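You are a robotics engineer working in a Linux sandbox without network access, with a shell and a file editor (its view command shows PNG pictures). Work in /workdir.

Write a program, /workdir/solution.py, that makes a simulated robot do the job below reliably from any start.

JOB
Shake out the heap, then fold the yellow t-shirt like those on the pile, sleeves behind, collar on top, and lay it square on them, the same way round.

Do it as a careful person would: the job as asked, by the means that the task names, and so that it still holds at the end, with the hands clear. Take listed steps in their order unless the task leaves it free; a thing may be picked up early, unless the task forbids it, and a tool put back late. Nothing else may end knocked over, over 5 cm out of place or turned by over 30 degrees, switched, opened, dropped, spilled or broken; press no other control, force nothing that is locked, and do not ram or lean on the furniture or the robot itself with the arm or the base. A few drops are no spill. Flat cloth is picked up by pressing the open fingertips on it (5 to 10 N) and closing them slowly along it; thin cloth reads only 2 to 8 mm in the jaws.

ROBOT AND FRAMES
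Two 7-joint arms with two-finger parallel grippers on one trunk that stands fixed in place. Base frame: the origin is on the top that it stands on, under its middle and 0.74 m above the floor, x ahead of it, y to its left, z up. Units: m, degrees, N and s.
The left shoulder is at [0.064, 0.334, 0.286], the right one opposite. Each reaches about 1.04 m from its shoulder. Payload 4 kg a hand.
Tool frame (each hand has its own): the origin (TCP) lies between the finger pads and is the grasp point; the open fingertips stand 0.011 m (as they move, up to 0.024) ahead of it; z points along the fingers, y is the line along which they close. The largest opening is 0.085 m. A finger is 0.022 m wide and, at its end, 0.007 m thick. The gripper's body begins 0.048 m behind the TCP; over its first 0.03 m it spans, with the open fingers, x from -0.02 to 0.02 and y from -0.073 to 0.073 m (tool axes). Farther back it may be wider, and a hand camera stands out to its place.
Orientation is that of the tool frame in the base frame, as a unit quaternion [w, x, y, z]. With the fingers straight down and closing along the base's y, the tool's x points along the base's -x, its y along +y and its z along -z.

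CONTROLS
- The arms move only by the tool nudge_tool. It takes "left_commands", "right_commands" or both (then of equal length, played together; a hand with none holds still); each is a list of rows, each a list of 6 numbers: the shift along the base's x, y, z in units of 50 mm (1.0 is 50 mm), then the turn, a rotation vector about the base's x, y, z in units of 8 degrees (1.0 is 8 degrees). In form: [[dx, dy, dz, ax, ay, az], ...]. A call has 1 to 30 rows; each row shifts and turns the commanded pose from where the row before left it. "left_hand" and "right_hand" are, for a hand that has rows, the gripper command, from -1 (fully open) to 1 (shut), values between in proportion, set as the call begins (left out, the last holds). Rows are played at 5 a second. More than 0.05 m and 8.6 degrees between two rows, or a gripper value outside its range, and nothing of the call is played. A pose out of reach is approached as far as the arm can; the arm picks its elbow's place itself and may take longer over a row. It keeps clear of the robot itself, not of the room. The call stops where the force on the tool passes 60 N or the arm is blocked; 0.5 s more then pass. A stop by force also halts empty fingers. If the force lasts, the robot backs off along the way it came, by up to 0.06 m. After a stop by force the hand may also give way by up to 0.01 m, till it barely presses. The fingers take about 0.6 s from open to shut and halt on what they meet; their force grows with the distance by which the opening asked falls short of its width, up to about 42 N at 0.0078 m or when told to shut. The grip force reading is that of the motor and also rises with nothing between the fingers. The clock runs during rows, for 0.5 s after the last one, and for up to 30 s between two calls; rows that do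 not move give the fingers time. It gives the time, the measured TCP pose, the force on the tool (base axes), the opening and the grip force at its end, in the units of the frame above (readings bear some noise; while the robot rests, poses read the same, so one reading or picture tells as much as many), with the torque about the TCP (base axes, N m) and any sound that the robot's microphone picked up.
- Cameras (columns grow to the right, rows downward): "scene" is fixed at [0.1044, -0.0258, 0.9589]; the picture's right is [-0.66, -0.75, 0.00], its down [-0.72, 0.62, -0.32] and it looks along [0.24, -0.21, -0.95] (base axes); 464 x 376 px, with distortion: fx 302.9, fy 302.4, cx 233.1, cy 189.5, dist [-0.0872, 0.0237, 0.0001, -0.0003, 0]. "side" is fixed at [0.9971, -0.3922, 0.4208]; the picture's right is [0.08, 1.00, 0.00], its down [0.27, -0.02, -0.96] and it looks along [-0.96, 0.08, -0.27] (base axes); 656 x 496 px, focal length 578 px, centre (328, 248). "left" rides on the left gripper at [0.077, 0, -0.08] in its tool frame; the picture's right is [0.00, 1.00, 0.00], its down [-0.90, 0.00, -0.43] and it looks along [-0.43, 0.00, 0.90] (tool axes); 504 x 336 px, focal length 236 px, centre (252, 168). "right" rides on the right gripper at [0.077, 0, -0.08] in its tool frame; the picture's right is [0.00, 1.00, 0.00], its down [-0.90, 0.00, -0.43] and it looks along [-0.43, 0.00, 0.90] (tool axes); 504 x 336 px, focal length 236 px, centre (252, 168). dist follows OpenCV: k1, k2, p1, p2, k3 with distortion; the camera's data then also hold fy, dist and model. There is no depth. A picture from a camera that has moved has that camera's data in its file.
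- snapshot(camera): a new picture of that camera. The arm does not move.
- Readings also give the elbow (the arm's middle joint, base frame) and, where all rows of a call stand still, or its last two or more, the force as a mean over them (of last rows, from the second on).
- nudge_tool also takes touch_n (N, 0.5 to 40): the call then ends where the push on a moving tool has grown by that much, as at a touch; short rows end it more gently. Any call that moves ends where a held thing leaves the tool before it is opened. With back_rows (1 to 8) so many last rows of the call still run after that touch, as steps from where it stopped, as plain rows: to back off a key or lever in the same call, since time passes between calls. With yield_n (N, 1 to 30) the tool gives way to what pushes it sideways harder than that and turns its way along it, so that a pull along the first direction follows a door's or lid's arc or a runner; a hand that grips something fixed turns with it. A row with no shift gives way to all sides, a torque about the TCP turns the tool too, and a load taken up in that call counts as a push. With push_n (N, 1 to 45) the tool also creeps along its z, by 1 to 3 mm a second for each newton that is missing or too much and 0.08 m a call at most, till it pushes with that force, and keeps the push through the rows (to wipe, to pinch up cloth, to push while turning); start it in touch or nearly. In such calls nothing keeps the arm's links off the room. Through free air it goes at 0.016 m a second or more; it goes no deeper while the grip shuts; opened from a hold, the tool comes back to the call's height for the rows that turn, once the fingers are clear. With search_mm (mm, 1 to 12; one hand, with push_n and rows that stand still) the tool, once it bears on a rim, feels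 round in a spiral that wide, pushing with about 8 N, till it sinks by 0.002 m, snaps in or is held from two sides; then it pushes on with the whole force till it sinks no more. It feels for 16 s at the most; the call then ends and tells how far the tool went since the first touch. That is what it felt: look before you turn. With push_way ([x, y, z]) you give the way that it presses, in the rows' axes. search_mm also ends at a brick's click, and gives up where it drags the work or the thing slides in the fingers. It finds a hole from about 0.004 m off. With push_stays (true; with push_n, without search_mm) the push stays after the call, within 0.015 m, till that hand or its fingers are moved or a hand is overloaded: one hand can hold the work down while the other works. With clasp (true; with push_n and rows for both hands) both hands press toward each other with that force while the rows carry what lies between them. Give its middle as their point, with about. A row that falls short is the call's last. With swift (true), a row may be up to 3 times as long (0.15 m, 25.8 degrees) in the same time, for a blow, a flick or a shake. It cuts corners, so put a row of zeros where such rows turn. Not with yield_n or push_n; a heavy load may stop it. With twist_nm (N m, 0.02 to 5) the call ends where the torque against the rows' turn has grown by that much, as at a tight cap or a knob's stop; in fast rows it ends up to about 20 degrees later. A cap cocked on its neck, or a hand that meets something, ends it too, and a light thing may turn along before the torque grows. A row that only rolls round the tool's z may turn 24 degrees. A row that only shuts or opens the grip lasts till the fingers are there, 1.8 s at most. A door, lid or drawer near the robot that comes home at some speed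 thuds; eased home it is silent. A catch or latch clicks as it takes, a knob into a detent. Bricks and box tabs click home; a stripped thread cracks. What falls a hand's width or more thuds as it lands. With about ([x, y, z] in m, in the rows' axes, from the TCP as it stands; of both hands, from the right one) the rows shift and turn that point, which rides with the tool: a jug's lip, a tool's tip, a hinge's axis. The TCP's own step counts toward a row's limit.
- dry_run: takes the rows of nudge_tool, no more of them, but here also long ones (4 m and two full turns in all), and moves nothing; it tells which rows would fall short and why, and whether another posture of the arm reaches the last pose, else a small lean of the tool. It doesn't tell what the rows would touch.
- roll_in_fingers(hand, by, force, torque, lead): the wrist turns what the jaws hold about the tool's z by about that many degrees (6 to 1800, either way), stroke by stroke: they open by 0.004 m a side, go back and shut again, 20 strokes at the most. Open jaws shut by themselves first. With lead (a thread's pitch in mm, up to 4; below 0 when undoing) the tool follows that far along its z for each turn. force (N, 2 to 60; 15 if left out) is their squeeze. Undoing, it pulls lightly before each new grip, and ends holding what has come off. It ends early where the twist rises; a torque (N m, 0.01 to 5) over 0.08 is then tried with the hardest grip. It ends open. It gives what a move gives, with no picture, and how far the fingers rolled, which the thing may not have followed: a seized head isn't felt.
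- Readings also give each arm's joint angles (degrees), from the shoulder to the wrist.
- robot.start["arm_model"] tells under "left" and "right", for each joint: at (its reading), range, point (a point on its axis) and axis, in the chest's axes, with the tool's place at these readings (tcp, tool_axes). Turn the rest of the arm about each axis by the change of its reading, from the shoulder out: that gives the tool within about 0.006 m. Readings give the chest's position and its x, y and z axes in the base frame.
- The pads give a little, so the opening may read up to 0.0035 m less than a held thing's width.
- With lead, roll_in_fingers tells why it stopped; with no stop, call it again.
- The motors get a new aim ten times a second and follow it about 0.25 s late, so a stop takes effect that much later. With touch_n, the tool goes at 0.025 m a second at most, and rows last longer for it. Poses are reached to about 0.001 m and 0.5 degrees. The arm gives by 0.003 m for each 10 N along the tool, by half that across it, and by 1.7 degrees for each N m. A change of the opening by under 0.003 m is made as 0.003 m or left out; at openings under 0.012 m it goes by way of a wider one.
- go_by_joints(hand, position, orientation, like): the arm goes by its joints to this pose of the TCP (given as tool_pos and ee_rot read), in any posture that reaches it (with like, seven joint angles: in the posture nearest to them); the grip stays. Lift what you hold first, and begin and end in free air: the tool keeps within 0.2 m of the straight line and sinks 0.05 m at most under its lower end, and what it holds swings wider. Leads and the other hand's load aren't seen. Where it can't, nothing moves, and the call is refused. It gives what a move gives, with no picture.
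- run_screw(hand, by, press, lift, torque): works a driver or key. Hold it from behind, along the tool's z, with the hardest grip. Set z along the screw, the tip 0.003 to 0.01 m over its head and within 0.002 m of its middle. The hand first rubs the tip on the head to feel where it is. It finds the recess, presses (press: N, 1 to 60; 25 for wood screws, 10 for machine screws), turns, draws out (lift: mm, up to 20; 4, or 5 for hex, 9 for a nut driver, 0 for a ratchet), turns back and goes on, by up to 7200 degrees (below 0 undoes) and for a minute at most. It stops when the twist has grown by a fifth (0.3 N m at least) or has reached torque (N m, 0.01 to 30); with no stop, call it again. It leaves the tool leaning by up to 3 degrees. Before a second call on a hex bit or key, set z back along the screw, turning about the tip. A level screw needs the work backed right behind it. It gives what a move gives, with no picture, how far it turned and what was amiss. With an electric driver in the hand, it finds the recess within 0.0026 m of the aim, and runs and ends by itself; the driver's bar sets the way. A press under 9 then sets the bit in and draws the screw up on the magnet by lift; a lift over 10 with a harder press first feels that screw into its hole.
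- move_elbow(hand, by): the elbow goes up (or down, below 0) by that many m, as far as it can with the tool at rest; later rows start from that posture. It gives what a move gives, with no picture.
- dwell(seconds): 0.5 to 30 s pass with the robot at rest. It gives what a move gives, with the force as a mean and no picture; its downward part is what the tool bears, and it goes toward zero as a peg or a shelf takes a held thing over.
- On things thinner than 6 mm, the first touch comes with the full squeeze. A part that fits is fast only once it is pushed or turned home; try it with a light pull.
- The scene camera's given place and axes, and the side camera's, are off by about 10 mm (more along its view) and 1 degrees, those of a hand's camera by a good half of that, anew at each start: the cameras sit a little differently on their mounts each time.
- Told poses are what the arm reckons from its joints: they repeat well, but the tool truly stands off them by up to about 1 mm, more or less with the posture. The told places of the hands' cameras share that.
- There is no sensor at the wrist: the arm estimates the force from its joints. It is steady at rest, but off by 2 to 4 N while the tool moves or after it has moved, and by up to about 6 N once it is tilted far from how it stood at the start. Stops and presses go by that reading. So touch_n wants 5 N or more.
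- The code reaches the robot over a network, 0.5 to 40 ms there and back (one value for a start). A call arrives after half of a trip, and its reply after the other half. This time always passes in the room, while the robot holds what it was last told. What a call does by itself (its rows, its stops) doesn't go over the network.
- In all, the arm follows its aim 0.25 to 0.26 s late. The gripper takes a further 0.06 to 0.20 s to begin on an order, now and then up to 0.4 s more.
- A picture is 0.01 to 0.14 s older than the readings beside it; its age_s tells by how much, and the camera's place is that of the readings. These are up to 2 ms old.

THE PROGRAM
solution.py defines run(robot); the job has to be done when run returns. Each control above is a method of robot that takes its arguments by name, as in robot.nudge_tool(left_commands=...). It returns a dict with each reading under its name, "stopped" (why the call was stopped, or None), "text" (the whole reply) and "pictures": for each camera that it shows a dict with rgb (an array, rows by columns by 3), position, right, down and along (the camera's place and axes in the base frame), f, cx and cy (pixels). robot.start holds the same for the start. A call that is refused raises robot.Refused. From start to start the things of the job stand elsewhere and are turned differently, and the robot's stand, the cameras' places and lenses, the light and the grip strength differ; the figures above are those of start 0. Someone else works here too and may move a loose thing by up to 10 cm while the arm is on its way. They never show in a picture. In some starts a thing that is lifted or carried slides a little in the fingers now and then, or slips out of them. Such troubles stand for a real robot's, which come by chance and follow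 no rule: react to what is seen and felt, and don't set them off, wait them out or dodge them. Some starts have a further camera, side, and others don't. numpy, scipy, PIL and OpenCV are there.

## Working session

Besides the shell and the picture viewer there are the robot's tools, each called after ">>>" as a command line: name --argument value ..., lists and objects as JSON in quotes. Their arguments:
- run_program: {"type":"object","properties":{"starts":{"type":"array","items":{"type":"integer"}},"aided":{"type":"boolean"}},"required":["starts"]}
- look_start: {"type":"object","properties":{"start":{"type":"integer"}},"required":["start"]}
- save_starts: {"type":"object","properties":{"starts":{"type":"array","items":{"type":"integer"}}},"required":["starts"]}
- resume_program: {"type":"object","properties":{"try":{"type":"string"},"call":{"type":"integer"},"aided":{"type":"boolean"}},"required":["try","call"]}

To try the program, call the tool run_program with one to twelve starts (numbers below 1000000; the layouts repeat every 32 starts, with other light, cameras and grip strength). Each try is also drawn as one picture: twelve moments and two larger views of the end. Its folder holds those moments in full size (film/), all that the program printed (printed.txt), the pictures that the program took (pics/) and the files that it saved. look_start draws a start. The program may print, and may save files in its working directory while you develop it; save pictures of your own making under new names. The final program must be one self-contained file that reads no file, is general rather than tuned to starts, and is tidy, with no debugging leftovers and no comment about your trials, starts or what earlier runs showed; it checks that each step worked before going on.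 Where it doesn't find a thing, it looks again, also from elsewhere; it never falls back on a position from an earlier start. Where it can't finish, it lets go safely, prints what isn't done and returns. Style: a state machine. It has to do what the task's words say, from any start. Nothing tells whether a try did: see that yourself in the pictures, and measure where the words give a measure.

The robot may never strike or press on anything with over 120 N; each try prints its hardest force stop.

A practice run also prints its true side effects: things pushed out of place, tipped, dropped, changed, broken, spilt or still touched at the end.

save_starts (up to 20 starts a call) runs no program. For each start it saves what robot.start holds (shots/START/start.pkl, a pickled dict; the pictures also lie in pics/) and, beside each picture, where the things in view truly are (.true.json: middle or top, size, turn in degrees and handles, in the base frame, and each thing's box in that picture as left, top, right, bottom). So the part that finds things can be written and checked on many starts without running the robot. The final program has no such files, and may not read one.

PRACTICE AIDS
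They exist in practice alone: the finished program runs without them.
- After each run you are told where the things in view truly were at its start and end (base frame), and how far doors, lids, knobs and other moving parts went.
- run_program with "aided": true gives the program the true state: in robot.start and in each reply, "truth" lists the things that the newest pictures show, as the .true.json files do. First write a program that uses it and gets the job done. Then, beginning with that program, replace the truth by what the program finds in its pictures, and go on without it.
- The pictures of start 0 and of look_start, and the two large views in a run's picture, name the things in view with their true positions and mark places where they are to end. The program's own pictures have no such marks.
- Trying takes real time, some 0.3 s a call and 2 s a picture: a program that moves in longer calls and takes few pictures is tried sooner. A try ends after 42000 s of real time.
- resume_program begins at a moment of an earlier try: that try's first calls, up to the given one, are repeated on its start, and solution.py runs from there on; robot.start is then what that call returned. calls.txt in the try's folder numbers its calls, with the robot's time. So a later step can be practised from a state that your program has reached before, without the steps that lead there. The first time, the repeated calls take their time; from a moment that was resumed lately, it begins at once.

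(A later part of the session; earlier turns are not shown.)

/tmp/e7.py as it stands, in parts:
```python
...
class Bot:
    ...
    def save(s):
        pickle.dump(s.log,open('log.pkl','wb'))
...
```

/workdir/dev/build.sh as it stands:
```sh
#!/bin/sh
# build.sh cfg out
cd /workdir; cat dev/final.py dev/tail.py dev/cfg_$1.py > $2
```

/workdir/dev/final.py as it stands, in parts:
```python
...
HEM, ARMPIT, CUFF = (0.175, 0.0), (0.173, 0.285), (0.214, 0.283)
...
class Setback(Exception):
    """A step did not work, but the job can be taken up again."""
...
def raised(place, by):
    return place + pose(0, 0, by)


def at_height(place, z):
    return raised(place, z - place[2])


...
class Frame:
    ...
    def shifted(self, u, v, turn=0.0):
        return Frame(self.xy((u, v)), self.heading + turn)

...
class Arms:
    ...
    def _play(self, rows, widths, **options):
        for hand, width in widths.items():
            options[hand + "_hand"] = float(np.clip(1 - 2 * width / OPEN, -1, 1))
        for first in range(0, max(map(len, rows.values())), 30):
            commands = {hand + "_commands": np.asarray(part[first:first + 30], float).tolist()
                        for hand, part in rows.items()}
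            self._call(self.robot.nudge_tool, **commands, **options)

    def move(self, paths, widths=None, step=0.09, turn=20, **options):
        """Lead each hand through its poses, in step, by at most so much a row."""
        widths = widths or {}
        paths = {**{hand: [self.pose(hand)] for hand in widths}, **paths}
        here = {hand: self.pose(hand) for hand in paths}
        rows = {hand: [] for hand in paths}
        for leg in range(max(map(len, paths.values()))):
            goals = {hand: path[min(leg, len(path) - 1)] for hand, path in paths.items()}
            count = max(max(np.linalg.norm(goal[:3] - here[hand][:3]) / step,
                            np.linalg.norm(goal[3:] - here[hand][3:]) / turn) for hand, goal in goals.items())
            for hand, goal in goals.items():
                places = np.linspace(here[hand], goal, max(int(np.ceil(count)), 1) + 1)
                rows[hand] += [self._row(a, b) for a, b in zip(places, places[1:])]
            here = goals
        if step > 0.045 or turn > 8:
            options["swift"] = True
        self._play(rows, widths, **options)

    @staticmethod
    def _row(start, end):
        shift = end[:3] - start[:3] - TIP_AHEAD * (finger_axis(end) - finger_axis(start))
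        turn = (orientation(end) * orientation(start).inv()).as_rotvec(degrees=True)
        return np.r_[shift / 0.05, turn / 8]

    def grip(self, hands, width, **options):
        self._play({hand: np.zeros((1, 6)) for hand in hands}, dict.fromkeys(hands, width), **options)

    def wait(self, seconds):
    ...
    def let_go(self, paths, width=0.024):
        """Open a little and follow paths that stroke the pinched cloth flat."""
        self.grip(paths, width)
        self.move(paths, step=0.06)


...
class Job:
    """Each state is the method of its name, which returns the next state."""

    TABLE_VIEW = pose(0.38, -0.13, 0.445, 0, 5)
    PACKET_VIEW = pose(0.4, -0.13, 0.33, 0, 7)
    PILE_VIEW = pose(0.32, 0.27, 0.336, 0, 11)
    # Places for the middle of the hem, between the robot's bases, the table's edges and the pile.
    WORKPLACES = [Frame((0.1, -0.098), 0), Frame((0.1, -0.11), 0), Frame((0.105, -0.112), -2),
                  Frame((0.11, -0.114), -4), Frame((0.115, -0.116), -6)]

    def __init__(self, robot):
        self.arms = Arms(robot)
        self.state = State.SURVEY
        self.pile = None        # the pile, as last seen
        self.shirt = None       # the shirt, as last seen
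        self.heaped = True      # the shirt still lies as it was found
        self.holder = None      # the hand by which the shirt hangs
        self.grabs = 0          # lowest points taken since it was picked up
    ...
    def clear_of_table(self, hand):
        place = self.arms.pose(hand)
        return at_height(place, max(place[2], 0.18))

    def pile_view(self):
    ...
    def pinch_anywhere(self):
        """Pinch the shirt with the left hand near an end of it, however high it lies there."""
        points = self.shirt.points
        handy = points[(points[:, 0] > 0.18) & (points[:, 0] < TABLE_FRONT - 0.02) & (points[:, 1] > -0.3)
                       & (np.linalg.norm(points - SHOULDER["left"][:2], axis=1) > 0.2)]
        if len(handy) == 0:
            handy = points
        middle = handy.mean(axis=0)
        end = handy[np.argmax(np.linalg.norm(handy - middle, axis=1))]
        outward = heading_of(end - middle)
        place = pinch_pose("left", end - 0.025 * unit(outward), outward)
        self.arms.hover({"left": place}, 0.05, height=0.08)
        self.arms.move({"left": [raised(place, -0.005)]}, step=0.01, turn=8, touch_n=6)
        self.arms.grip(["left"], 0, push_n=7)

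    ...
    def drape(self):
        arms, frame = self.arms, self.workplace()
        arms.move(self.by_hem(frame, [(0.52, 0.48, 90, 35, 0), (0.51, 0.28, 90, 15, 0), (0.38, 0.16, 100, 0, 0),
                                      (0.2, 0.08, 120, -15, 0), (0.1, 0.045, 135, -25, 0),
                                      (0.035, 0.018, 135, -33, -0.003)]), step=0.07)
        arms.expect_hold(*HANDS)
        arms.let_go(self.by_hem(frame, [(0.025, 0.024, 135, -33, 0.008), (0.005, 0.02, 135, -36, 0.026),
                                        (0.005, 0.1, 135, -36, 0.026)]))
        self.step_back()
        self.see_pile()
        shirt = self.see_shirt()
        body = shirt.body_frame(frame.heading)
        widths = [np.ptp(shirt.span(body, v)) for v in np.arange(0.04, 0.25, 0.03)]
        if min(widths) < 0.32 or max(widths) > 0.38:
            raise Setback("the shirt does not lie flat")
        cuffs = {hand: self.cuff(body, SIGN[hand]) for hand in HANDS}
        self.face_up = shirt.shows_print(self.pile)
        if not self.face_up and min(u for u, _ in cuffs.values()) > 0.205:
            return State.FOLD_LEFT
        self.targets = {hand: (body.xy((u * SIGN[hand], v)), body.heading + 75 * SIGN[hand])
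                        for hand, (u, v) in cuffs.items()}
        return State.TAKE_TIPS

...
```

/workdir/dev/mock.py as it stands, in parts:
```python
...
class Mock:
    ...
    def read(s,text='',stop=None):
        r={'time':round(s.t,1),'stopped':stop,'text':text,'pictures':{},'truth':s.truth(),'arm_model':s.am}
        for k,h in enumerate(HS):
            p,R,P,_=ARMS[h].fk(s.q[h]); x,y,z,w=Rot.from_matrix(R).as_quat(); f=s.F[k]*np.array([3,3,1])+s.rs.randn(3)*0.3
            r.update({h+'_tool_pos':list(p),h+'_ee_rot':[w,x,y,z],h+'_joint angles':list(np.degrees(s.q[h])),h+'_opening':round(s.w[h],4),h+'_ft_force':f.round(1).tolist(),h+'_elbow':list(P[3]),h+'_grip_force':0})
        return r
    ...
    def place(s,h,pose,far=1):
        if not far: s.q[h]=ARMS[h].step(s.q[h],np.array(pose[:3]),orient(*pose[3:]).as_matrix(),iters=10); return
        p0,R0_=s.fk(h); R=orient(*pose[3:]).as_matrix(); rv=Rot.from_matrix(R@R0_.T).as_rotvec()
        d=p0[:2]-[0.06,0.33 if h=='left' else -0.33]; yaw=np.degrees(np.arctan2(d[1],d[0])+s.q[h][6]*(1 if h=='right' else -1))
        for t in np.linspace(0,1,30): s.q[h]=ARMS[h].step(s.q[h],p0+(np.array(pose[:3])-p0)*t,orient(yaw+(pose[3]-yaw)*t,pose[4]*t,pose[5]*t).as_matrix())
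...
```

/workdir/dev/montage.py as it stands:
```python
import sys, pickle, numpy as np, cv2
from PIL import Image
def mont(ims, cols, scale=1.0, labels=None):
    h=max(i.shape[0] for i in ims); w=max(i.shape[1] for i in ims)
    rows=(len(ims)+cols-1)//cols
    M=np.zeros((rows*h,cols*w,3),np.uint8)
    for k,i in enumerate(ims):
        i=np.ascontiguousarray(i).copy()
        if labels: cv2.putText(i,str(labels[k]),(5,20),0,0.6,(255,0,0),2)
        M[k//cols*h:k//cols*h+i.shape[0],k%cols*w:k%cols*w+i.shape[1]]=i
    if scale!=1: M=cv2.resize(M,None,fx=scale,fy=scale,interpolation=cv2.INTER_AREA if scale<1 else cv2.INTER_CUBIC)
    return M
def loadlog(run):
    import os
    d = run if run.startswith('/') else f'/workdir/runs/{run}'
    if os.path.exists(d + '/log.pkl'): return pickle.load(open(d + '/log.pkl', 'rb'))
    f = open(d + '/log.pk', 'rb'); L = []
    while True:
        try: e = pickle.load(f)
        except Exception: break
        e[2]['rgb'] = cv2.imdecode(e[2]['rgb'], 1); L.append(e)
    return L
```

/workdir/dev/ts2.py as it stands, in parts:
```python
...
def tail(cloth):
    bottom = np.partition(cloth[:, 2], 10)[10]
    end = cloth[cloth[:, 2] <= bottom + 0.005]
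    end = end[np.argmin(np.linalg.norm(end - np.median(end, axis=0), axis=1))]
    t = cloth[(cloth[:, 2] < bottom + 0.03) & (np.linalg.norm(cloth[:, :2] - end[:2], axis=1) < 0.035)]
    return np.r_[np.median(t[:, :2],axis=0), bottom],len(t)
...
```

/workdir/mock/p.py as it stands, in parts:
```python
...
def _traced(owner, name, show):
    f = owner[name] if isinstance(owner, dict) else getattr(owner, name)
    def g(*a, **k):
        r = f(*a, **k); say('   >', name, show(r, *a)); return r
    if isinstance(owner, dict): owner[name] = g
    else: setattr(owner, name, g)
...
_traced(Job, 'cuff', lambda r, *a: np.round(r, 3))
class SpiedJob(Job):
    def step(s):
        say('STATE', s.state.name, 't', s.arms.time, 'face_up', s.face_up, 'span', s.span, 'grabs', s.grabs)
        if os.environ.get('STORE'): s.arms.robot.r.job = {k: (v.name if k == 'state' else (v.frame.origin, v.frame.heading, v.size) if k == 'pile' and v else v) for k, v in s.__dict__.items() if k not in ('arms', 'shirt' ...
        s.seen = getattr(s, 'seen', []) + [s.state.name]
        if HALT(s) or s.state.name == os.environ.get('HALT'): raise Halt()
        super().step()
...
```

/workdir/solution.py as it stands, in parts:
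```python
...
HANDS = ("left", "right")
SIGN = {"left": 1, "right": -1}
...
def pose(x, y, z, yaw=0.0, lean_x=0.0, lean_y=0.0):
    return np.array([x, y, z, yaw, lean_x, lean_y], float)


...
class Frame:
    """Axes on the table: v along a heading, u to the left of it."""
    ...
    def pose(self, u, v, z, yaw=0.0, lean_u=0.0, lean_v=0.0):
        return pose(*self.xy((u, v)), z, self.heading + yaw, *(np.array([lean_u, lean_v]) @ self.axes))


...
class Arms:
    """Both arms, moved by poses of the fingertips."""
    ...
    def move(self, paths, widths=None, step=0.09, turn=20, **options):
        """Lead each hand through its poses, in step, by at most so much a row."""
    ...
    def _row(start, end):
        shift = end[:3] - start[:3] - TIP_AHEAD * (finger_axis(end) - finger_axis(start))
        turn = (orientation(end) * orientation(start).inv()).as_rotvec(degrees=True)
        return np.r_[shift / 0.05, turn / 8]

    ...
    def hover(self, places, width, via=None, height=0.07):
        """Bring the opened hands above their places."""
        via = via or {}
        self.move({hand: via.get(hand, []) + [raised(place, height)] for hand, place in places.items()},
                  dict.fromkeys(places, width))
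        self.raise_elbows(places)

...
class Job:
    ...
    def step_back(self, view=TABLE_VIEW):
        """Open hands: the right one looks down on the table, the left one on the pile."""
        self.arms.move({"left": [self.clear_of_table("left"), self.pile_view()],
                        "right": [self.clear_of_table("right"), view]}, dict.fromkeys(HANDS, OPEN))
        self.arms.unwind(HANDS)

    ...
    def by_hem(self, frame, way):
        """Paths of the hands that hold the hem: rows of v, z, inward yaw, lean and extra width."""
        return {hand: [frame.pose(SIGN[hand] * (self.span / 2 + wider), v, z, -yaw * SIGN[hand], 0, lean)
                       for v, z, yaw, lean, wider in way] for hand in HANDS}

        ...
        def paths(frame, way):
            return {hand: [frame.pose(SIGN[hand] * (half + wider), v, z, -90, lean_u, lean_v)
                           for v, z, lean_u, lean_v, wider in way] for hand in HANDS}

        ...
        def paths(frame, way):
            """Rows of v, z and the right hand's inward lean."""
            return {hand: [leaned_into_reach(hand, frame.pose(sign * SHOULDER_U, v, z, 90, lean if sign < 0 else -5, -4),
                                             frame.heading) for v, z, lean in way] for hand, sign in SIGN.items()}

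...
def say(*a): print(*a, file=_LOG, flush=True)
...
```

```bash
cd /workdir; python3 - <<'E'
import sys; sys.path.insert(0,'dev')
from montage import *
L=loadlog('011_start9')
ims=[cv2.resize(L[i][2]['rgb'][120:420,180:620],None,fx=2,fy=2,interpolation=cv2.INTER_CUBIC) for i in (0,2,8,6)]
Image.fromarray(mont(ims,2,1.0,[0,2,8,6])).save('view/a.png')
E
grep -rn "dry_run" dev/*.py | head; cat dev/clear.py
```

```text
import sys; sys.path.insert(0,'/workdir/dev')
from kin import *
def chain(h,q):
    x,R,P,A=ARMS[h].fk(q)
    z=R[:,2]
    b=np.r_[P[0][:2],0.0]; sh=np.r_[P[0][:2],0.286]
    pts=[b,sh,P[3],P[5],x-0.15*z,x]
    return pts,x,R
def samp(pts,n=12): return np.array([a+(b-a)*t for a,b in zip(pts,pts[1:]) for t in np.linspace(0,1,n)])
NM=['base','upper','fore','wrist','grip']
def clearance(ql,qr):
    a,_,_=chain('left',ql); b,_,_=chain('right',qr); A,B=samp(a),samp(b)
    D=np.linalg.norm(A[:,None]-B[None],axis=2); i,j=np.unravel_index(D.argmin(),D.shape)
    return D.min(),NM[i//12],NM[j//12]
if __name__=='__main__':
    import re,glob
    for h in ARMS: print(h,np.round(ARMS[h].fk(ARMS[h].q0)[2],3).tolist(),np.round(ARMS[h].tcp,3),np.degrees(ARMS[h].lim).round().tolist())
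    for f in sorted(glob.glob('/workdir/runs/006*/log.txt')):
        L=open(f).read().split('\n'); print(f)
        for i,l in enumerate(L):
            if l.startswith('      l ['):
                q=[np.radians(eval(x[x.rindex('['):])) for x in (l,L[i+1])]
                d=clearance(*q)
                if d[0]<0.25: print('  ',L[i-1][:30],np.round(d[0],3),d[1:],l[8:32],L[i+1][8:32],[x for x in L[i+2:i+4] if '#' in x])
```

View /workdir/view/a.png

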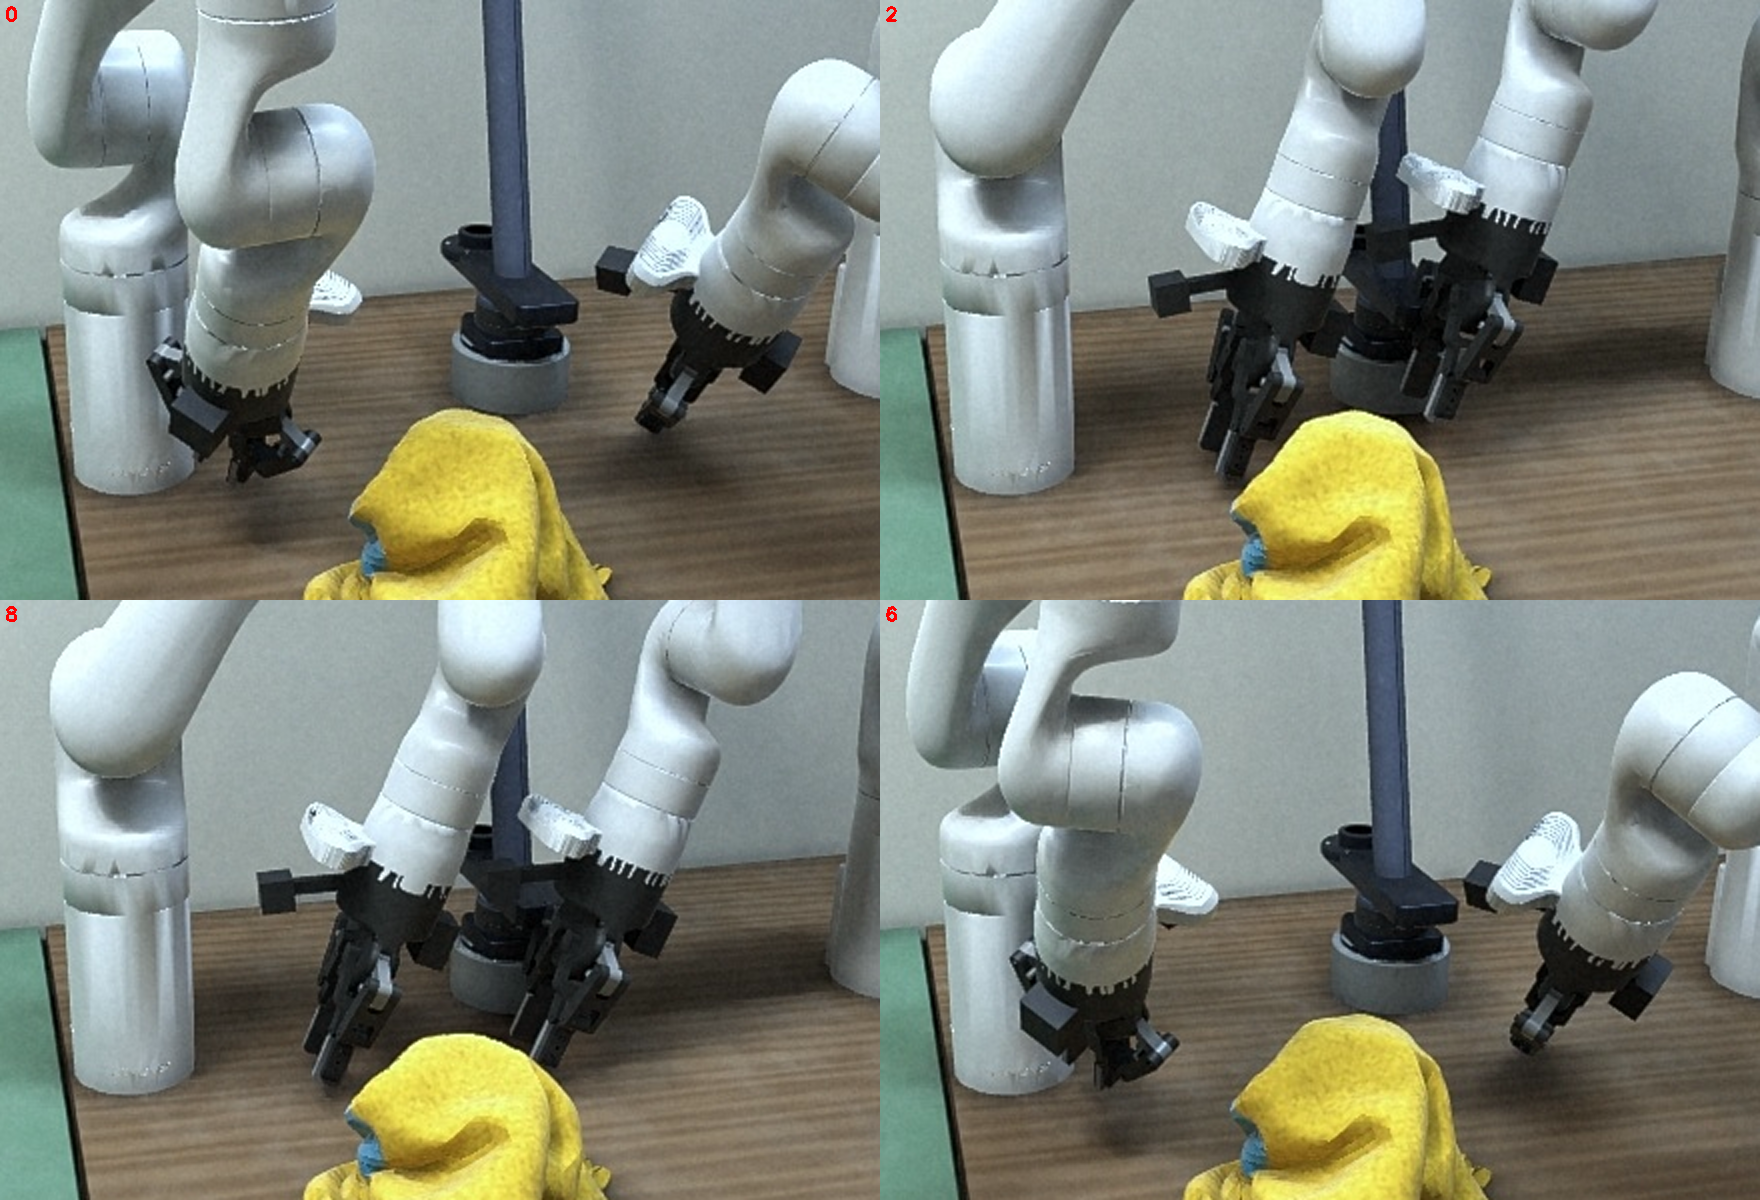

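```bash
cd /workdir; cat > dev/cfg_reach.py <<'E'
WATCH = lambda state, k: False
HALT = lambda job: True
def SETUP(job):
    arms = job.arms; job.span = 0.306; R = arms.robot.r
    def dry(tag, paths):
        rows = {}
        for h, p in paths.items():
            p = [arms.pose(h)] + p; rows[h + '_commands'] = [Arms._row(a, b).tolist() for a, b in zip(p, p[1:])]
        try: say(tag, '|', R.dry_run(**rows)['text'].replace('\n', ' ')[:420])
        except Exception as e: say(tag, 'EXC', e)
    job.step_back()
    f = Frame((0.11, -0.098), 0)
    arms.move({h: [f.pose(SIGN[h] * 0.082, v, z, -90, -18, 0) for v, z in ((0.12, 0.27), (0.03, 0.2))] for h in HANDS}, dict.fromkeys(HANDS, 0.04))
    for x in (0.106, 0.112, 0.118, 0.124, 0.13):
        for lu, lv, yaw in ((-15, 0, -90), (-18, 0, -90), (-15, -6, -90), (-15, 0, -75), (-15, 0, -105)):
            dry(f'HALF x {x} lean {lu} {lv} yaw {yaw}', {h: [pose(x, -0.098 + SIGN[h] * 0.082, z, yaw, lv, lu) for z in (0.1, 0.05, 0.002)] for h in HANDS})
    job.step_back()
    arms.move(job.by_hem(f, [(0.39, 0.45, 90, 35, 0), (0.3, 0.28, 100, 0, 0), (0.15, 0.22, 120, -20, 0), (0.08, 0.16, 135, -33, 0)]), dict.fromkeys(HANDS, 0.024))
    for x in (0.1, 0.11, 0.12, 0.13):
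        for y in (-0.26, -0.275, -0.29):
            for yaw in (135, 110):
                dry(f'DRAPE x {x} y {y} yaw {yaw}', {'right': [pose(x + 0.04, y + 0.03, 0.02, yaw, -36), pose(x, y, 0.02, yaw, -36), pose(x + 0.03, y, 0.1, yaw, -36)]})
    job.step_back()
E
sh dev/build.sh reach solution.py
```

```text
(no output)
```

>>> run_program --starts '[9]' --aided true

```text
start 9: the program ran to its end; ended at 24 s after 57 calls; force stops 0; side effects: none; picture: runs/012_start9/film.png
truly, at the start (base frame, m): yellow t-shirt middle [0.306, -0.162, 0.035], its own corners (two of the hem, then the upper outer ends) [[0.387, -0.167, 0.002], [0.311, -0.185, 0.001], [0.289, -0.064, 0.001], [0.367, -0.235, 0.003]], the middle of its top edge [0.215, -0.109, 0.002], 17% lying open; blue plug middle [0.345, -0.614, 0.006], turned 90.0 degrees; red plug middle [0.307, -0.626, 0.006], turned 90.0 degrees; yellow plug middle [0.269, -0.614, 0.006], turned 90.0 degrees; brown plug middle [0.231, -0.626, 0.006], turned 90.0 degrees; green plug middle [0.193, -0.602, 0.006], turned 90.0 degrees
truly, at the end (base frame, m): yellow t-shirt middle [0.306, -0.162, 0.035], its own corners (two of the hem, then the upper outer ends) [[0.387, -0.167, 0.002], [0.311, -0.185, 0.001], [0.289, -0.064, 0.001], [0.367, -0.235, 0.003]], the middle of its top edge [0.215, -0.109, 0.002], 17% lying open; folded blue t-shirt middle [0.329, 0.34, 0.031], turned 88.0 degrees; folded green t-shirt middle [0.32, 0.339, 0.01], turned 86.0 degrees
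halted at SURVEY
```

```bash
cd /workdir; grep "HALF\|DRAPE x" runs/012_start9/log.txt | cut -c1-420
```

```text
HALF x 0.106 lean -15 0 yaw -90 | every row is in reach
HALF x 0.106 lean -18 0 yaw -90 | every row is in reach
HALF x 0.106 lean -15 -6 yaw -90 | every row is in reach
HALF x 0.106 lean -15 0 yaw -75 | every row is in reach
HALF x 0.106 lean -15 0 yaw -105 | every row is in reach
HALF x 0.112 lean -15 0 yaw -90 | every row is in reach
HALF x 0.112 lean -18 0 yaw -90 | every row is in reach
HALF x 0.112 lean -15 -6 yaw -90 | every row is in reach
HALF x 0.112 lean -15 0 yaw -75 | every row is in reach
HALF x 0.112 lean -15 0 yaw -105 | every row is in reach
HALF x 0.118 lean -15 0 yaw -90 | every row is in reach
HALF x 0.118 lean -18 0 yaw -90 | every row is in reach
HALF x 0.118 lean -15 -6 yaw -90 | every row is in reach
HALF x 0.118 lean -15 0 yaw -75 | every row is in reach
HALF x 0.118 lean -15 0 yaw -105 | every row is in reach
HALF x 0.124 lean -15 0 yaw -90 | every row is in reach
HALF x 0.124 lean -18 0 yaw -90 | every row is in reach
HALF x 0.124 lean -15 -6 yaw -90 | every row is in reach
HALF x 0.124 lean -15 0 yaw -75 | every row is in reach
HALF x 0.124 lean -15 0 yaw -105 | every row is in reach
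HALF x 0.13 lean -15 0 yaw -90 | every row is in reach
HALF x 0.13 lean -18 0 yaw -90 | every row is in reach
HALF x 0.13 lean -15 -6 yaw -90 | every row is in reach
HALF x 0.13 lean -15 0 yaw -75 | every row is in reach
HALF x 0.13 lean -15 0 yaw -105 | every row is in reach
DRAPE x 0.1 y -0.26 yaw 135 | every row is in reach
DRAPE x 0.1 y -0.26 yaw 110 | every row is in reach
DRAPE x 0.1 y -0.275 yaw 135 | right hand would fall short: row 2 (row 2: the arm would meet the robot's body; short by 0.009 m and 0.0 degrees; another posture of the arm reaches the last pose)
DRAPE x 0.1 y -0.275 yaw 110 | right hand would fall short: row 2 (row 2: the arm would meet the robot's body; short by 0.009 m and 0.0 degrees; another posture of the arm reaches the last pose)
DRAPE x 0.1 y -0.29 yaw 135 | right hand would fall short: row 2, 3 (row 2: the arm would meet the robot's body; short by 0.019 m and 0.0 degrees; another posture of the arm reaches the last pose)
DRAPE x 0.1 y -0.29 yaw 110 | right hand would fall short: row 2, 3 (row 2: the arm would meet the robot's body; short by 0.019 m and 0.0 degrees; another posture of the arm reaches the last pose)
DRAPE x 0.11 y -0.26 yaw 135 | every row is in reach
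DRAPE x 0.11 y -0.26 yaw 110 | every row is in reach
DRAPE x 0.11 y -0.275 yaw 135 | every row is in reach
DRAPE x 0.11 y -0.275 yaw 110 | every row is in reach
DRAPE x 0.11 y -0.29 yaw 135 | right hand would fall short: row 2 (row 2: the arm would meet the robot's body; short by 0.011 m and 0.0 degrees; another posture of the arm reaches the last pose)
DRAPE x 0.11 y -0.29 yaw 110 | right hand would fall short: row 2 (row 2: the arm would meet the robot's body; short by 0.011 m and 0.0 degrees; another posture of the arm reaches the last pose)
DRAPE x 0.12 y -0.26 yaw 135 | every row is in reach
DRAPE x 0.12 y -0.26 yaw 110 | every row is in reach
DRAPE x 0.12 y -0.275 yaw 135 | every row is in reach
DRAPE x 0.12 y -0.275 yaw 110 | every row is in reach
DRAPE x 0.12 y -0.29 yaw 135 | right hand would fall short: row 2 (row 2: the arm would meet the robot's body; short by 0.004 m and 0.0 degrees; another posture of the arm reaches the last pose)
DRAPE x 0.12 y -0.29 yaw 110 | right hand would fall short: row 2 (row 2: the arm would meet the robot's body; short by 0.004 m and 0.0 degrees; another posture of the arm reaches the last pose)
DRAPE x 0.13 y -0.26 yaw 135 | every row is in reach
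DRAPE x 0.13 y -0.26 yaw 110 | every row is in reach
DRAPE x 0.13 y -0.275 yaw 135 | every row is in reach
DRAPE x 0.13 y -0.275 yaw 110 | every row is in reach
DRAPE x 0.13 y -0.29 yaw 135 | every row is in reach
DRAPE x 0.13 y -0.29 yaw 110 | every row is in reach
```

```bash
cd /workdir; sed -n '118,124p;246,252p' runs/011_start9/log.txt | cut -c1-170; cat > dev/cfg_reach.py <<'E'
WATCH = lambda state, k: False
HALT = lambda job: True
def SETUP(job):
    arms = job.arms; R = arms.robot.r
    def dry(tag, paths):
        rows = {}
        for h, p in paths.items():
            p = [arms.pose(h)] + p; rows[h + '_commands'] = [Arms._row(a, b).tolist() for a, b in zip(p, p[1:])]
        try: say(tag, '|', R.dry_run(**rows)['text'].replace('\n', ' ')[:420])
        except Exception as e: say(tag, 'EXC', e)
    for x, half, lu in ((0.106, 0.082, -18), (0.116, 0.082, -15), (0.122, 0.082, -15), (0.116, 0.074, -15)):
        job.step_back()
        P = lambda z, dx=0: {h: [pose(x + dx, -0.098 + SIGN[h] * half, z, -90, 0, lu)] for h in HANDS}
        arms.hover({h: p[0] for h, p in P(0).items()}, 0.04, P(0.25, 0.11))
        dry(f'HALF {x} {half} {lu} before', P(0.006))
        arms.move(P(0.006), step=0.035, turn=8)
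        say('HALF ERR', {h: (arms.pose(h) - p[-1]).round(3).tolist() for h, p in P(0.006).items()})
        dry(f'HALF {x} {half} {lu} after', P(0.002))
        arms.move(P(0.15, 0.02))
E
sh dev/build.sh reach solution.py
```

```text
      l [0.32, 0.27, 0.337] [0, 11, 0] 0.0851 [-2.4, 0.4, 0.4] [10, -15, -5, 110, 2, 74, -15] e [-0.04, 0.35, 0.69]
      r [0.38, -0.13, 0.445] [0, 5, 0] 0.0851 [0.1, -0.9, -0.1] [55, 6, 25, 71, 0, 99, -30] e [0.09, -0.29, 0.7]
37 SURVEY nudge 9 left_hand=0.059 right_hand=0.059 t 94.7 real 406 stop None
      l [0.106, -0.028, 0.039] [-90, 0, -21] 0.04 [-1.9, 0.7, -1.1] [73, 27, -7, 143, 3, -10, 7] e [0.12, 0.15, 0.66]
      r [0.107, -0.194, 0.008] [-90, 0, -21] 0.0397 [0.1, -1.3, 0.2] [96, 36, 22, 142, -17, 26, -149] e [0.04, -0.08, 0.63]
   ERR {'left': [-0.0, -0.0, 0.031, 0.165, -0.133, 0.318], 'right': [0.001, -0.002, -0.0, -0.165, 0.377, -0.11]}
38 snap side c idx 5
      l [0.321, 0.269, 0.335] [0, 11, 0] 0.0851 [-2.6, 0.3, 0.5] [24, -15, 5, 110, 5, 74, -20] e [-0.04, 0.38, 0.69]
      r [0.381, -0.13, 0.445] [0, 5, 0] 0.0851 [0.3, -0.6, -0.8] [37, 7, 3, 70, 2, 100, -33] e [0.1, -0.31, 0.7]
75 SURVEY nudge 9 left_hand=0.059 right_hand=0.059 t 187.1 real 761 stop None
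      l [0.091, -0.015, 0.053] [-90, 0, -18] 0.0403 [-1.9, 1.1, -3.2] [78, 23, -5, 142, 3, -4, 5] e [0.1, 0.17, 0.67]
      r [0.091, -0.18, 0.008] [-90, 0, -18] 0.0403 [-0.3, -1.3, 0.5] [89, 33, 8, 142, -4, 23, -167] e [0.07, -0.1, 0.64]
   ERR {'left': [0.0, 0.001, 0.045, -0.328, -0.053, -0.392], 'right': [-0.0, 0.0, -0.0, 0.0, 0.0, -0.072]}
76 snap side c idx 11
```

>>> run_program --starts '[9]' --aided true

```text
start 9: the program ran to its end; ended at 46 s after 29 calls; force stops 0; side effects: none; picture: runs/013_start9/film.png
truly, at the start (base frame, m): yellow t-shirt middle [0.306, -0.162, 0.035], its own corners (two of the hem, then the upper outer ends) [[0.387, -0.167, 0.002], [0.311, -0.185, 0.001], [0.289, -0.064, 0.001], [0.367, -0.235, 0.003]], the middle of its top edge [0.215, -0.109, 0.002], 17% lying open; blue plug middle [0.345, -0.614, 0.006], turned 90.0 degrees; red plug middle [0.307, -0.626, 0.006], turned 90.0 degrees; yellow plug middle [0.269, -0.614, 0.006], turned 90.0 degrees; brown plug middle [0.231, -0.626, 0.006], turned 90.0 degrees; green plug middle [0.193, -0.602, 0.006], turned 90.0 degrees
truly, at the end (base frame, m): yellow t-shirt middle [0.306, -0.162, 0.035], its own corners (two of the hem, then the upper outer ends) [[0.387, -0.167, 0.002], [0.311, -0.185, 0.001], [0.289, -0.064, 0.001], [0.367, -0.235, 0.003]], the middle of its top edge [0.215, -0.109, 0.002], 17% lying open; folded green t-shirt middle [0.32, 0.339, 0.01], turned 86.0 degrees; folded blue t-shirt middle [0.329, 0.34, 0.031], turned 88.0 degrees
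halted at SURVEY
```

```bash
cd /workdir; grep -B3 "HALF ERR" runs/013_start9/log.txt | cut -c1-200;  grep "HALF 0" runs/013_start9/log.txt | cut -c1-420
```

```text
3 SURVEY nudge 2  t 9.6 real 25 stop None
      l [0.106, -0.016, 0.006] [-90, 0, -18] 0.04 [-1.8, 3.0, -0.8] [71, 34, -10, 143, -10, -14, 21] e [0.14, 0.11, 0.64]
      r [0.106, -0.181, 0.006] [-90, 0, -18] 0.0403 [0.7, 0.3, 2.4] [85, 34, 7, 142, 0, 22, -169] e [0.08, -0.1, 0.64]
HALF ERR {'left': [-0.0, -0.0, -0.0, 0.082, -0.231, 0.181], 'right': [-0.0, -0.001, -0.0, -0.082, 0.394, -0.299]}
--
8 SURVEY nudge 2  t 22.2 real 68 stop None
      l [0.116, -0.016, 0.006] [-90, 0, -15] 0.04 [-2.4, 0.1, -1.8] [71, 33, -8, 140, -6, -8, 18] e [0.14, 0.11, 0.64]
      r [0.115, -0.181, 0.006] [-90, 0, -15] 0.0403 [1.0, -0.2, 1.0] [80, 32, 4, 144, 6, 18, -172] e [0.1, -0.11, 0.64]
HALF ERR {'left': [0.0, -0.0, -0.0, -0.082, -0.174, -0.286], 'right': [-0.001, -0.001, 0.0, 0.245, 0.358, -0.285]}
--
13 SURVEY nudge 2  t 33.7 real 107 stop None
      l [0.122, -0.016, 0.006] [-90, 0, -15] 0.0397 [-2.4, 0.9, -0.6] [69, 33, -10, 140, -15, -8, 28] e [0.15, 0.12, 0.64]
      r [0.122, -0.18, 0.006] [-90, 0, -15] 0.0403 [0.3, 0.1, 1.0] [79, 32, 6, 144, 4, 18, -167] e [0.11, -0.11, 0.64]
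HALF ERR {'left': [0.0, 0.0, -0.0, 0.082, 0.011, 0.057], 'right': [0.0, 0.0, 0.0, 0.163, 0.021, 0.046]}
--
18 SURVEY nudge 2  t 45.0 real 136 stop None
      l [0.116, -0.024, 0.006] [-90, 0, -15] 0.0403 [-2.5, 0.5, -0.8] [71, 33, -9, 138, -16, -6, 28] e [0.14, 0.11, 0.64]
      r [0.117, -0.173, 0.006] [-90, 0, -15] 0.0403 [0.0, -0.9, 1.0] [80, 32, 4, 144, 3, 19, -169] e [0.11, -0.11, 0.64]
HALF ERR {'left': [0.0, 0.0, 0.0, 0.327, -0.201, 0.126], 'right': [0.001, -0.001, -0.0, -0.408, -0.377, 0.38]}
HALF 0.106 0.082 -18 before | every row is in reach
HALF 0.106 0.082 -18 after | every row is in reach
HALF 0.116 0.082 -15 before | every row is in reach
HALF 0.116 0.082 -15 after | every row is in reach
HALF 0.122 0.082 -15 before | every row is in reach
HALF 0.122 0.082 -15 after | every row is in reach
HALF 0.116 0.074 -15 before | every row is in reach
HALF 0.116 0.074 -15 after | every row is in reach
```

```bash
cd /workdir; python3 - <<'E'
s=open('dev/final.py').read()
def rep(a,b,n=1):
    global s
    assert s.count(a)==n,(a,s.count(a)); s=s.replace(a,b)
a=s.index('    def move(self, paths'); b=s.index('    @staticmethod\n    def _row')
s=s[:a]+'''    def move(self, paths, widths=None, step=0.09, turn=20):
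        """Lead each hand through its poses, in step, by at most so much a row, and see that it arrives."""
        widths = widths or {}
        tracks = self._follow({**{hand: [self.pose(hand)] for hand in widths}, **paths}, widths, step, turn)
        misses = self._misses(tracks)
        if misses[-1] > 0.012:
            # Long rows fall short where the joints must turn fast: go the rest of the way in short ones.
            reached = min(np.argmin(misses), len(misses) - 2)
            self._follow({hand: track[reached + 1:] for hand, track in tracks.items()}, {}, 0.025, 6)
            if self._misses(tracks)[-1] > 0.03:
                raise Setback("a hand did not get where it was sent")

    def _misses(self, tracks):
        """How far the hands stand from each stage of their tracks; 10 degrees count as 0.02 m."""
        weights = np.repeat([1, 0.002], 3)
        return np.max([np.linalg.norm((track - self.pose(hand)) * weights, axis=1)
                       for hand, track in tracks.items()], axis=0)

    def _follow(self, paths, widths, step, turn, **options):
        tracks = {hand: [self.pose(hand)] for hand in paths}
        for leg in range(max(map(len, paths.values()))):
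            ways = {hand: path[min(leg, len(path) - 1)] - tracks[hand][-1] for hand, path in paths.items()}
            count = max(max(np.linalg.norm(way[:3]) / step, np.linalg.norm(way[3:]) / turn) for way in ways.values())
            for hand, way in ways.items():
                tracks[hand] += list(tracks[hand][-1] + np.linspace(0, way, max(int(np.ceil(count)), 1) + 1)[1:])
        if step > 0.045 or turn > 8:
            options["swift"] = True
        self._play({hand: list(map(self._row, track, track[1:])) for hand, track in tracks.items()}, widths, **options)
        return tracks

    def touch(self, hand, place):
        """Go toward a pose until the hand meets something."""
        self._follow({hand: [place]}, {}, 0.01, 8, touch_n=6)

'''+s[b:]
rep('''self.arms.move({"left": [raised(place, -0.005)]}, step=0.01, turn=8, touch_n=6)''','''self.arms.touch("left", raised(place, -0.005))''')
rep('''    # Places for the middle of the hem, between the robot's bases, the table's edges and the pile.
    WORKPLACES = [Frame((0.1, -0.098), 0), Frame((0.1, -0.11), 0), Frame((0.105, -0.112), -2),
                  Frame((0.11, -0.114), -4), Frame((0.115, -0.116), -6)]
''','''    # Frames to fold in, at the middle of the hem; its right corner is as near to the arm's base as may be.
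    WORKPLACES = [Frame((0.105, -0.271), heading).shifted(HEM[0], 0) for heading in (0, -2, -4)]
''')
rep('''        arms.let_go(self.by_hem(frame, [(0.025, 0.024, 135, -33, 0.008), (0.005, 0.02, 135, -36, 0.026),
                                        (0.005, 0.1, 135, -36, 0.026)]))''','''        arms.let_go(self.by_hem(frame, [(0.025, 0.024, 135, -33, 0.008), (0.007, 0.02, 135, -36, 0.022),
                                        (0.01, 0.045, 135, -36, 0.019), (0.05, 0.12, 135, -33, 0.01)]))''')
rep('''        place = self.arms.pose(hand)
        return at_height(place, max(place[2], 0.18))
''','''        x, y, z, *turn = self.arms.pose(hand)
        return pose(max(x, 0.17), y, max(z, 0.18), *turn)
''')
open('dev/final.py','w').write(s)
t=open('dev/tail.py').read()
t=t.replace("class SpiedJob","_traced(Arms, '_misses', lambda r, *a: 'ok' if r[-1] < 0.006 else 'SHORT %.3f at %d of %d' % (r[-1], np.argmin(r), len(r) - 1))\nclass SpiedJob")
t=t.replace("r = f(*a, **k); say('   >', name, show(r, *a)); return r","r = f(*a, **k); w = show(r, *a)\n        if not (isinstance(w, str) and w == 'ok'): say('   >', name, w)\n        return r")
open('dev/tail.py','w').write(t)
E
sh dev/build.sh mock mock/p.py; cd mock; (RESUME=1 PILE="(0.373,0.204,-6)" DO="job.pile=Pile(Frame((0.373,0.204),-6),np.array([0.212,0.24]))" timeout 560 python3 ../dev/mock.py /workdir/mock/p.py 1 h3_TAKE_HEM.pkl m1 > o1.txt 2>&1 &
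REC=1 timeout 560 python3 ../dev/mock.py /workdir/mock/p.py 2 heap m2 > o2.txt 2>&1; wait); cat o1.txt o2.txt; grep -n "SHORT\|STATE" ../runs/m1/log.txt ../runs/m2/log.txt | cut -c1-150
```

```text
STACK: the packet has not the size of those on the pile.
halted at RECOVER
m1 sim 175 real 54 x -0.013 0.169 (-.122 .122) y -0.427 -0.183 (.1075) z 0.001 0.032 neck [ 0.115 -0.303  0.001]
[(117.1, 'OWNBASE right')]
TAKE_TIPS: a corner is not where it should be.
Not done: the shirt is not neatly folded on the pile; the time is up (LAY_OUT).
m2 sim 442 real 387 x -0.088 0.087 (-.122 .122) y -0.548 -0.147 (.1075) z 0.001 0.040 neck [ 0.037 -0.239  0.006]
[]
../runs/m1/log.txt:3:STATE TAKE_HEM t 100.9 face_up False span 0.44763749740626946 grabs 6
../runs/m1/log.txt:34:STATE DRAPE t 111.4 face_up False span 0.2944782608695652 grabs 6
../runs/m1/log.txt:63:STATE FOLD_LEFT t 123.4 face_up False span 0.2944782608695652 grabs 6
../runs/m1/log.txt:96:STATE FOLD_RIGHT t 136.6 face_up False span 0.2944782608695652 grabs 6
../runs/m1/log.txt:126:STATE FOLD_HALF t 148.4 face_up False span 0.2944782608695652 grabs 6
../runs/m1/log.txt:163:STATE STACK t 162.3 face_up False span 0.2944782608695652 grabs 6
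../runs/m1/log.txt:204:STATE STACK t 175.4 face_up False span 0.2944782608695652 grabs 6
../runs/m1/log.txt:211:STATE RECOVER t 175.4 face_up False span 0.2944782608695652 grabs 6
../runs/m2/log.txt:1:STATE SURVEY t 0 face_up False span None grabs 0
../runs/m2/log.txt:11:STATE PICK_UP t 2.7 face_up False span None grabs 0
../runs/m2/log.txt:30:STATE REGRASP t 15.2 face_up False span None grabs 0
../runs/m2/log.txt:75:STATE REGRASP t 25.6 face_up False span None grabs 1
../runs/m2/log.txt:143:STATE LAY_OUT t 37.0 face_up False span 0.4411549669024471 grabs 2
../runs/m2/log.txt:164:STATE TAKE_TIPS t 46.4 face_up False span 0.4411549669024471 grabs 2
../runs/m2/log.txt:167:STATE RECOVER t 46.4 face_up False span 0.4411549669024471 grabs 2
../runs/m2/log.txt:174:STATE REGRASP t 49.0 face_up False span 0.4411549669024471 grabs 1
../runs/m2/log.txt:222:STATE LAY_OUT t 59.2 face_up False span 0.4690338742527504 grabs 2
../runs/m2/log.txt:240:STATE TAKE_TIPS t 66.6 face_up False span 0.4690338742527504 grabs 2
../runs/m2/log.txt:260:STATE LAY_OUT t 74.5 face_up False span 0.4 grabs 2
../runs/m2/log.txt:281:STATE TAKE_TIPS t 83.9 face_up False span 0.4 grabs 2
../runs/m2/log.txt:301:STATE LAY_OUT t 91.8 face_up False span 0.4506914147673615 grabs 2
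../runs/m2/log.txt:319:STATE TAKE_TIPS t 99.2 face_up False span 0.4506914147673615 grabs 2
../runs/m2/log.txt:339:STATE LAY_OUT t 107.1 face_up False span 0.4 grabs 2
../runs/m2/log.txt:360:STATE TAKE_TIPS t 116.5 face_up False span 0.4 grabs 2
../runs/m2/log.txt:380:STATE LAY_OUT t 124.4 face_up False span 0.4482461483104247 grabs 2
../runs/m2/log.txt:398:STATE TAKE_TIPS t 131.8 face_up False span 0.4482461483104247 grabs 2
../runs/m2/log.txt:418:STATE LAY_OUT t 139.7 face_up False span 0.4 grabs 2
../runs/m2/log.txt:439:STATE TAKE_TIPS t 149.1 face_up False span 0.4 grabs 2
../runs/m2/log.txt:459:STATE LAY_OUT t 157.0 face_up False span 0.4484056421939353 grabs 2
../runs/m2/log.txt:477:STATE TAKE_TIPS t 164.4 face_up False span 0.4484056421939353 grabs 2
../runs/m2/log.txt:497:STATE LAY_OUT t 172.3 face_up False span 0.4 grabs 2
../runs/m2/log.txt:518:STATE TAKE_TIPS t 181.7 face_up False span 0.4 grabs 2
../runs/m2/log.txt:538:STATE LAY_OUT t 189.6 face_up False span 0.45460508670429856 grabs 2
../runs/m2/log.txt:556:STATE TAKE_TIPS t 197.0 face_up False span 0.45460508670429856 grabs 2
../runs/m2/log.txt:576:STATE LAY_OUT t 204.9 face_up False span 0.4 grabs 2
../runs/m2/log.txt:597:STATE TAKE_TIPS t 214.3 face_up False span 0.4 grabs 2
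../runs/m2/log.txt:617:STATE LAY_OUT t 222.2 face_up False span 0.4529898567881792 grabs 2
../runs/m2/log.txt:635:STATE TAKE_TIPS t 229.6 face_up False span 0.4529898567881792 grabs 2
../runs/m2/log.txt:655:STATE LAY_OUT t 237.5 face_up False span 0.4 grabs 2
../runs/m2/log.txt:676:STATE TAKE_TIPS t 246.9 face_up False span 0.4 grabs 2
../runs/m2/log.txt:696:STATE LAY_OUT t 254.8 face_up False span 0.45132816206624476 grabs 2
../runs/m2/log.txt:714:STATE TAKE_TIPS t 262.2 face_up False span 0.45132816206624476 grabs 2
../runs/m2/log.txt:734:STATE LAY_OUT t 270.1 face_up False span 0.4 grabs 2
../runs/m2/log.txt:755:STATE TAKE_TIPS t 279.5 face_up False span 0.4 grabs 2
../runs/m2/log.txt:775:STATE LAY_OUT t 287.4 face_up False span 0.4334102993683884 grabs 2
../runs/m2/log.txt:793:STATE TAKE_TIPS t 294.8 face_up False span 0.4334102993683884 grabs 2
../runs/m2/log.txt:813:STATE LAY_OUT t 302.7 face_up False span 0.4 grabs 2
../runs/m2/log.txt:834:STATE TAKE_TIPS t 312.1 face_up False span 0.4 grabs 2
../runs/m2/log.txt:854:STATE LAY_OUT t 320.0 face_up False span 0.45167888577890447 grabs 2
../runs/m2/log.txt:872:STATE TAKE_TIPS t 327.4 face_up False span 0.45167888577890447 grabs 2
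../runs/m2/log.txt:892:STATE LAY_OUT t 335.3 face_up False span 0.4 grabs 2
../runs/m2/log.txt:913:STATE TAKE_TIPS t 344.7 face_up False span 0.4 grabs 2
../runs/m2/log.txt:933:STATE LAY_OUT t 352.6 face_up False span 0.4500057513991082 grabs 2
../runs/m2/log.txt:951:STATE TAKE_TIPS t 360.0 face_up False span 0.4500057513991082 grabs 2
../runs/m2/log.txt:971:STATE LAY_OUT t 367.9 face_up False span 0.4 grabs 2
../runs/m2/log.txt:992:STATE TAKE_TIPS t 377.3 face_up False span 0.4 grabs 2
../runs/m2/log.txt:1012:STATE LAY_OUT t 385.2 face_up False span 0.45610946243542994 grabs 2
../runs/m2/log.txt:1030:STATE TAKE_TIPS t 392.6 face_up False span 0.45610946243542994 grabs 2
../runs/m2/log.txt:1050:STATE LAY_OUT t 400.5 face_up False span 0.4 grabs 2
../runs/m2/log.txt:1071:STATE TAKE_TIPS t 409.9 face_up False span 0.4 grabs 2
../runs/m2/log.txt:1091:STATE LAY_OUT t 417.8 face_up False span 0.4547108842620083 grabs 2
../runs/m2/log.txt:1109:STATE TAKE_TIPS t 425.2 face_up False span 0.4547108842620083 grabs 2
```

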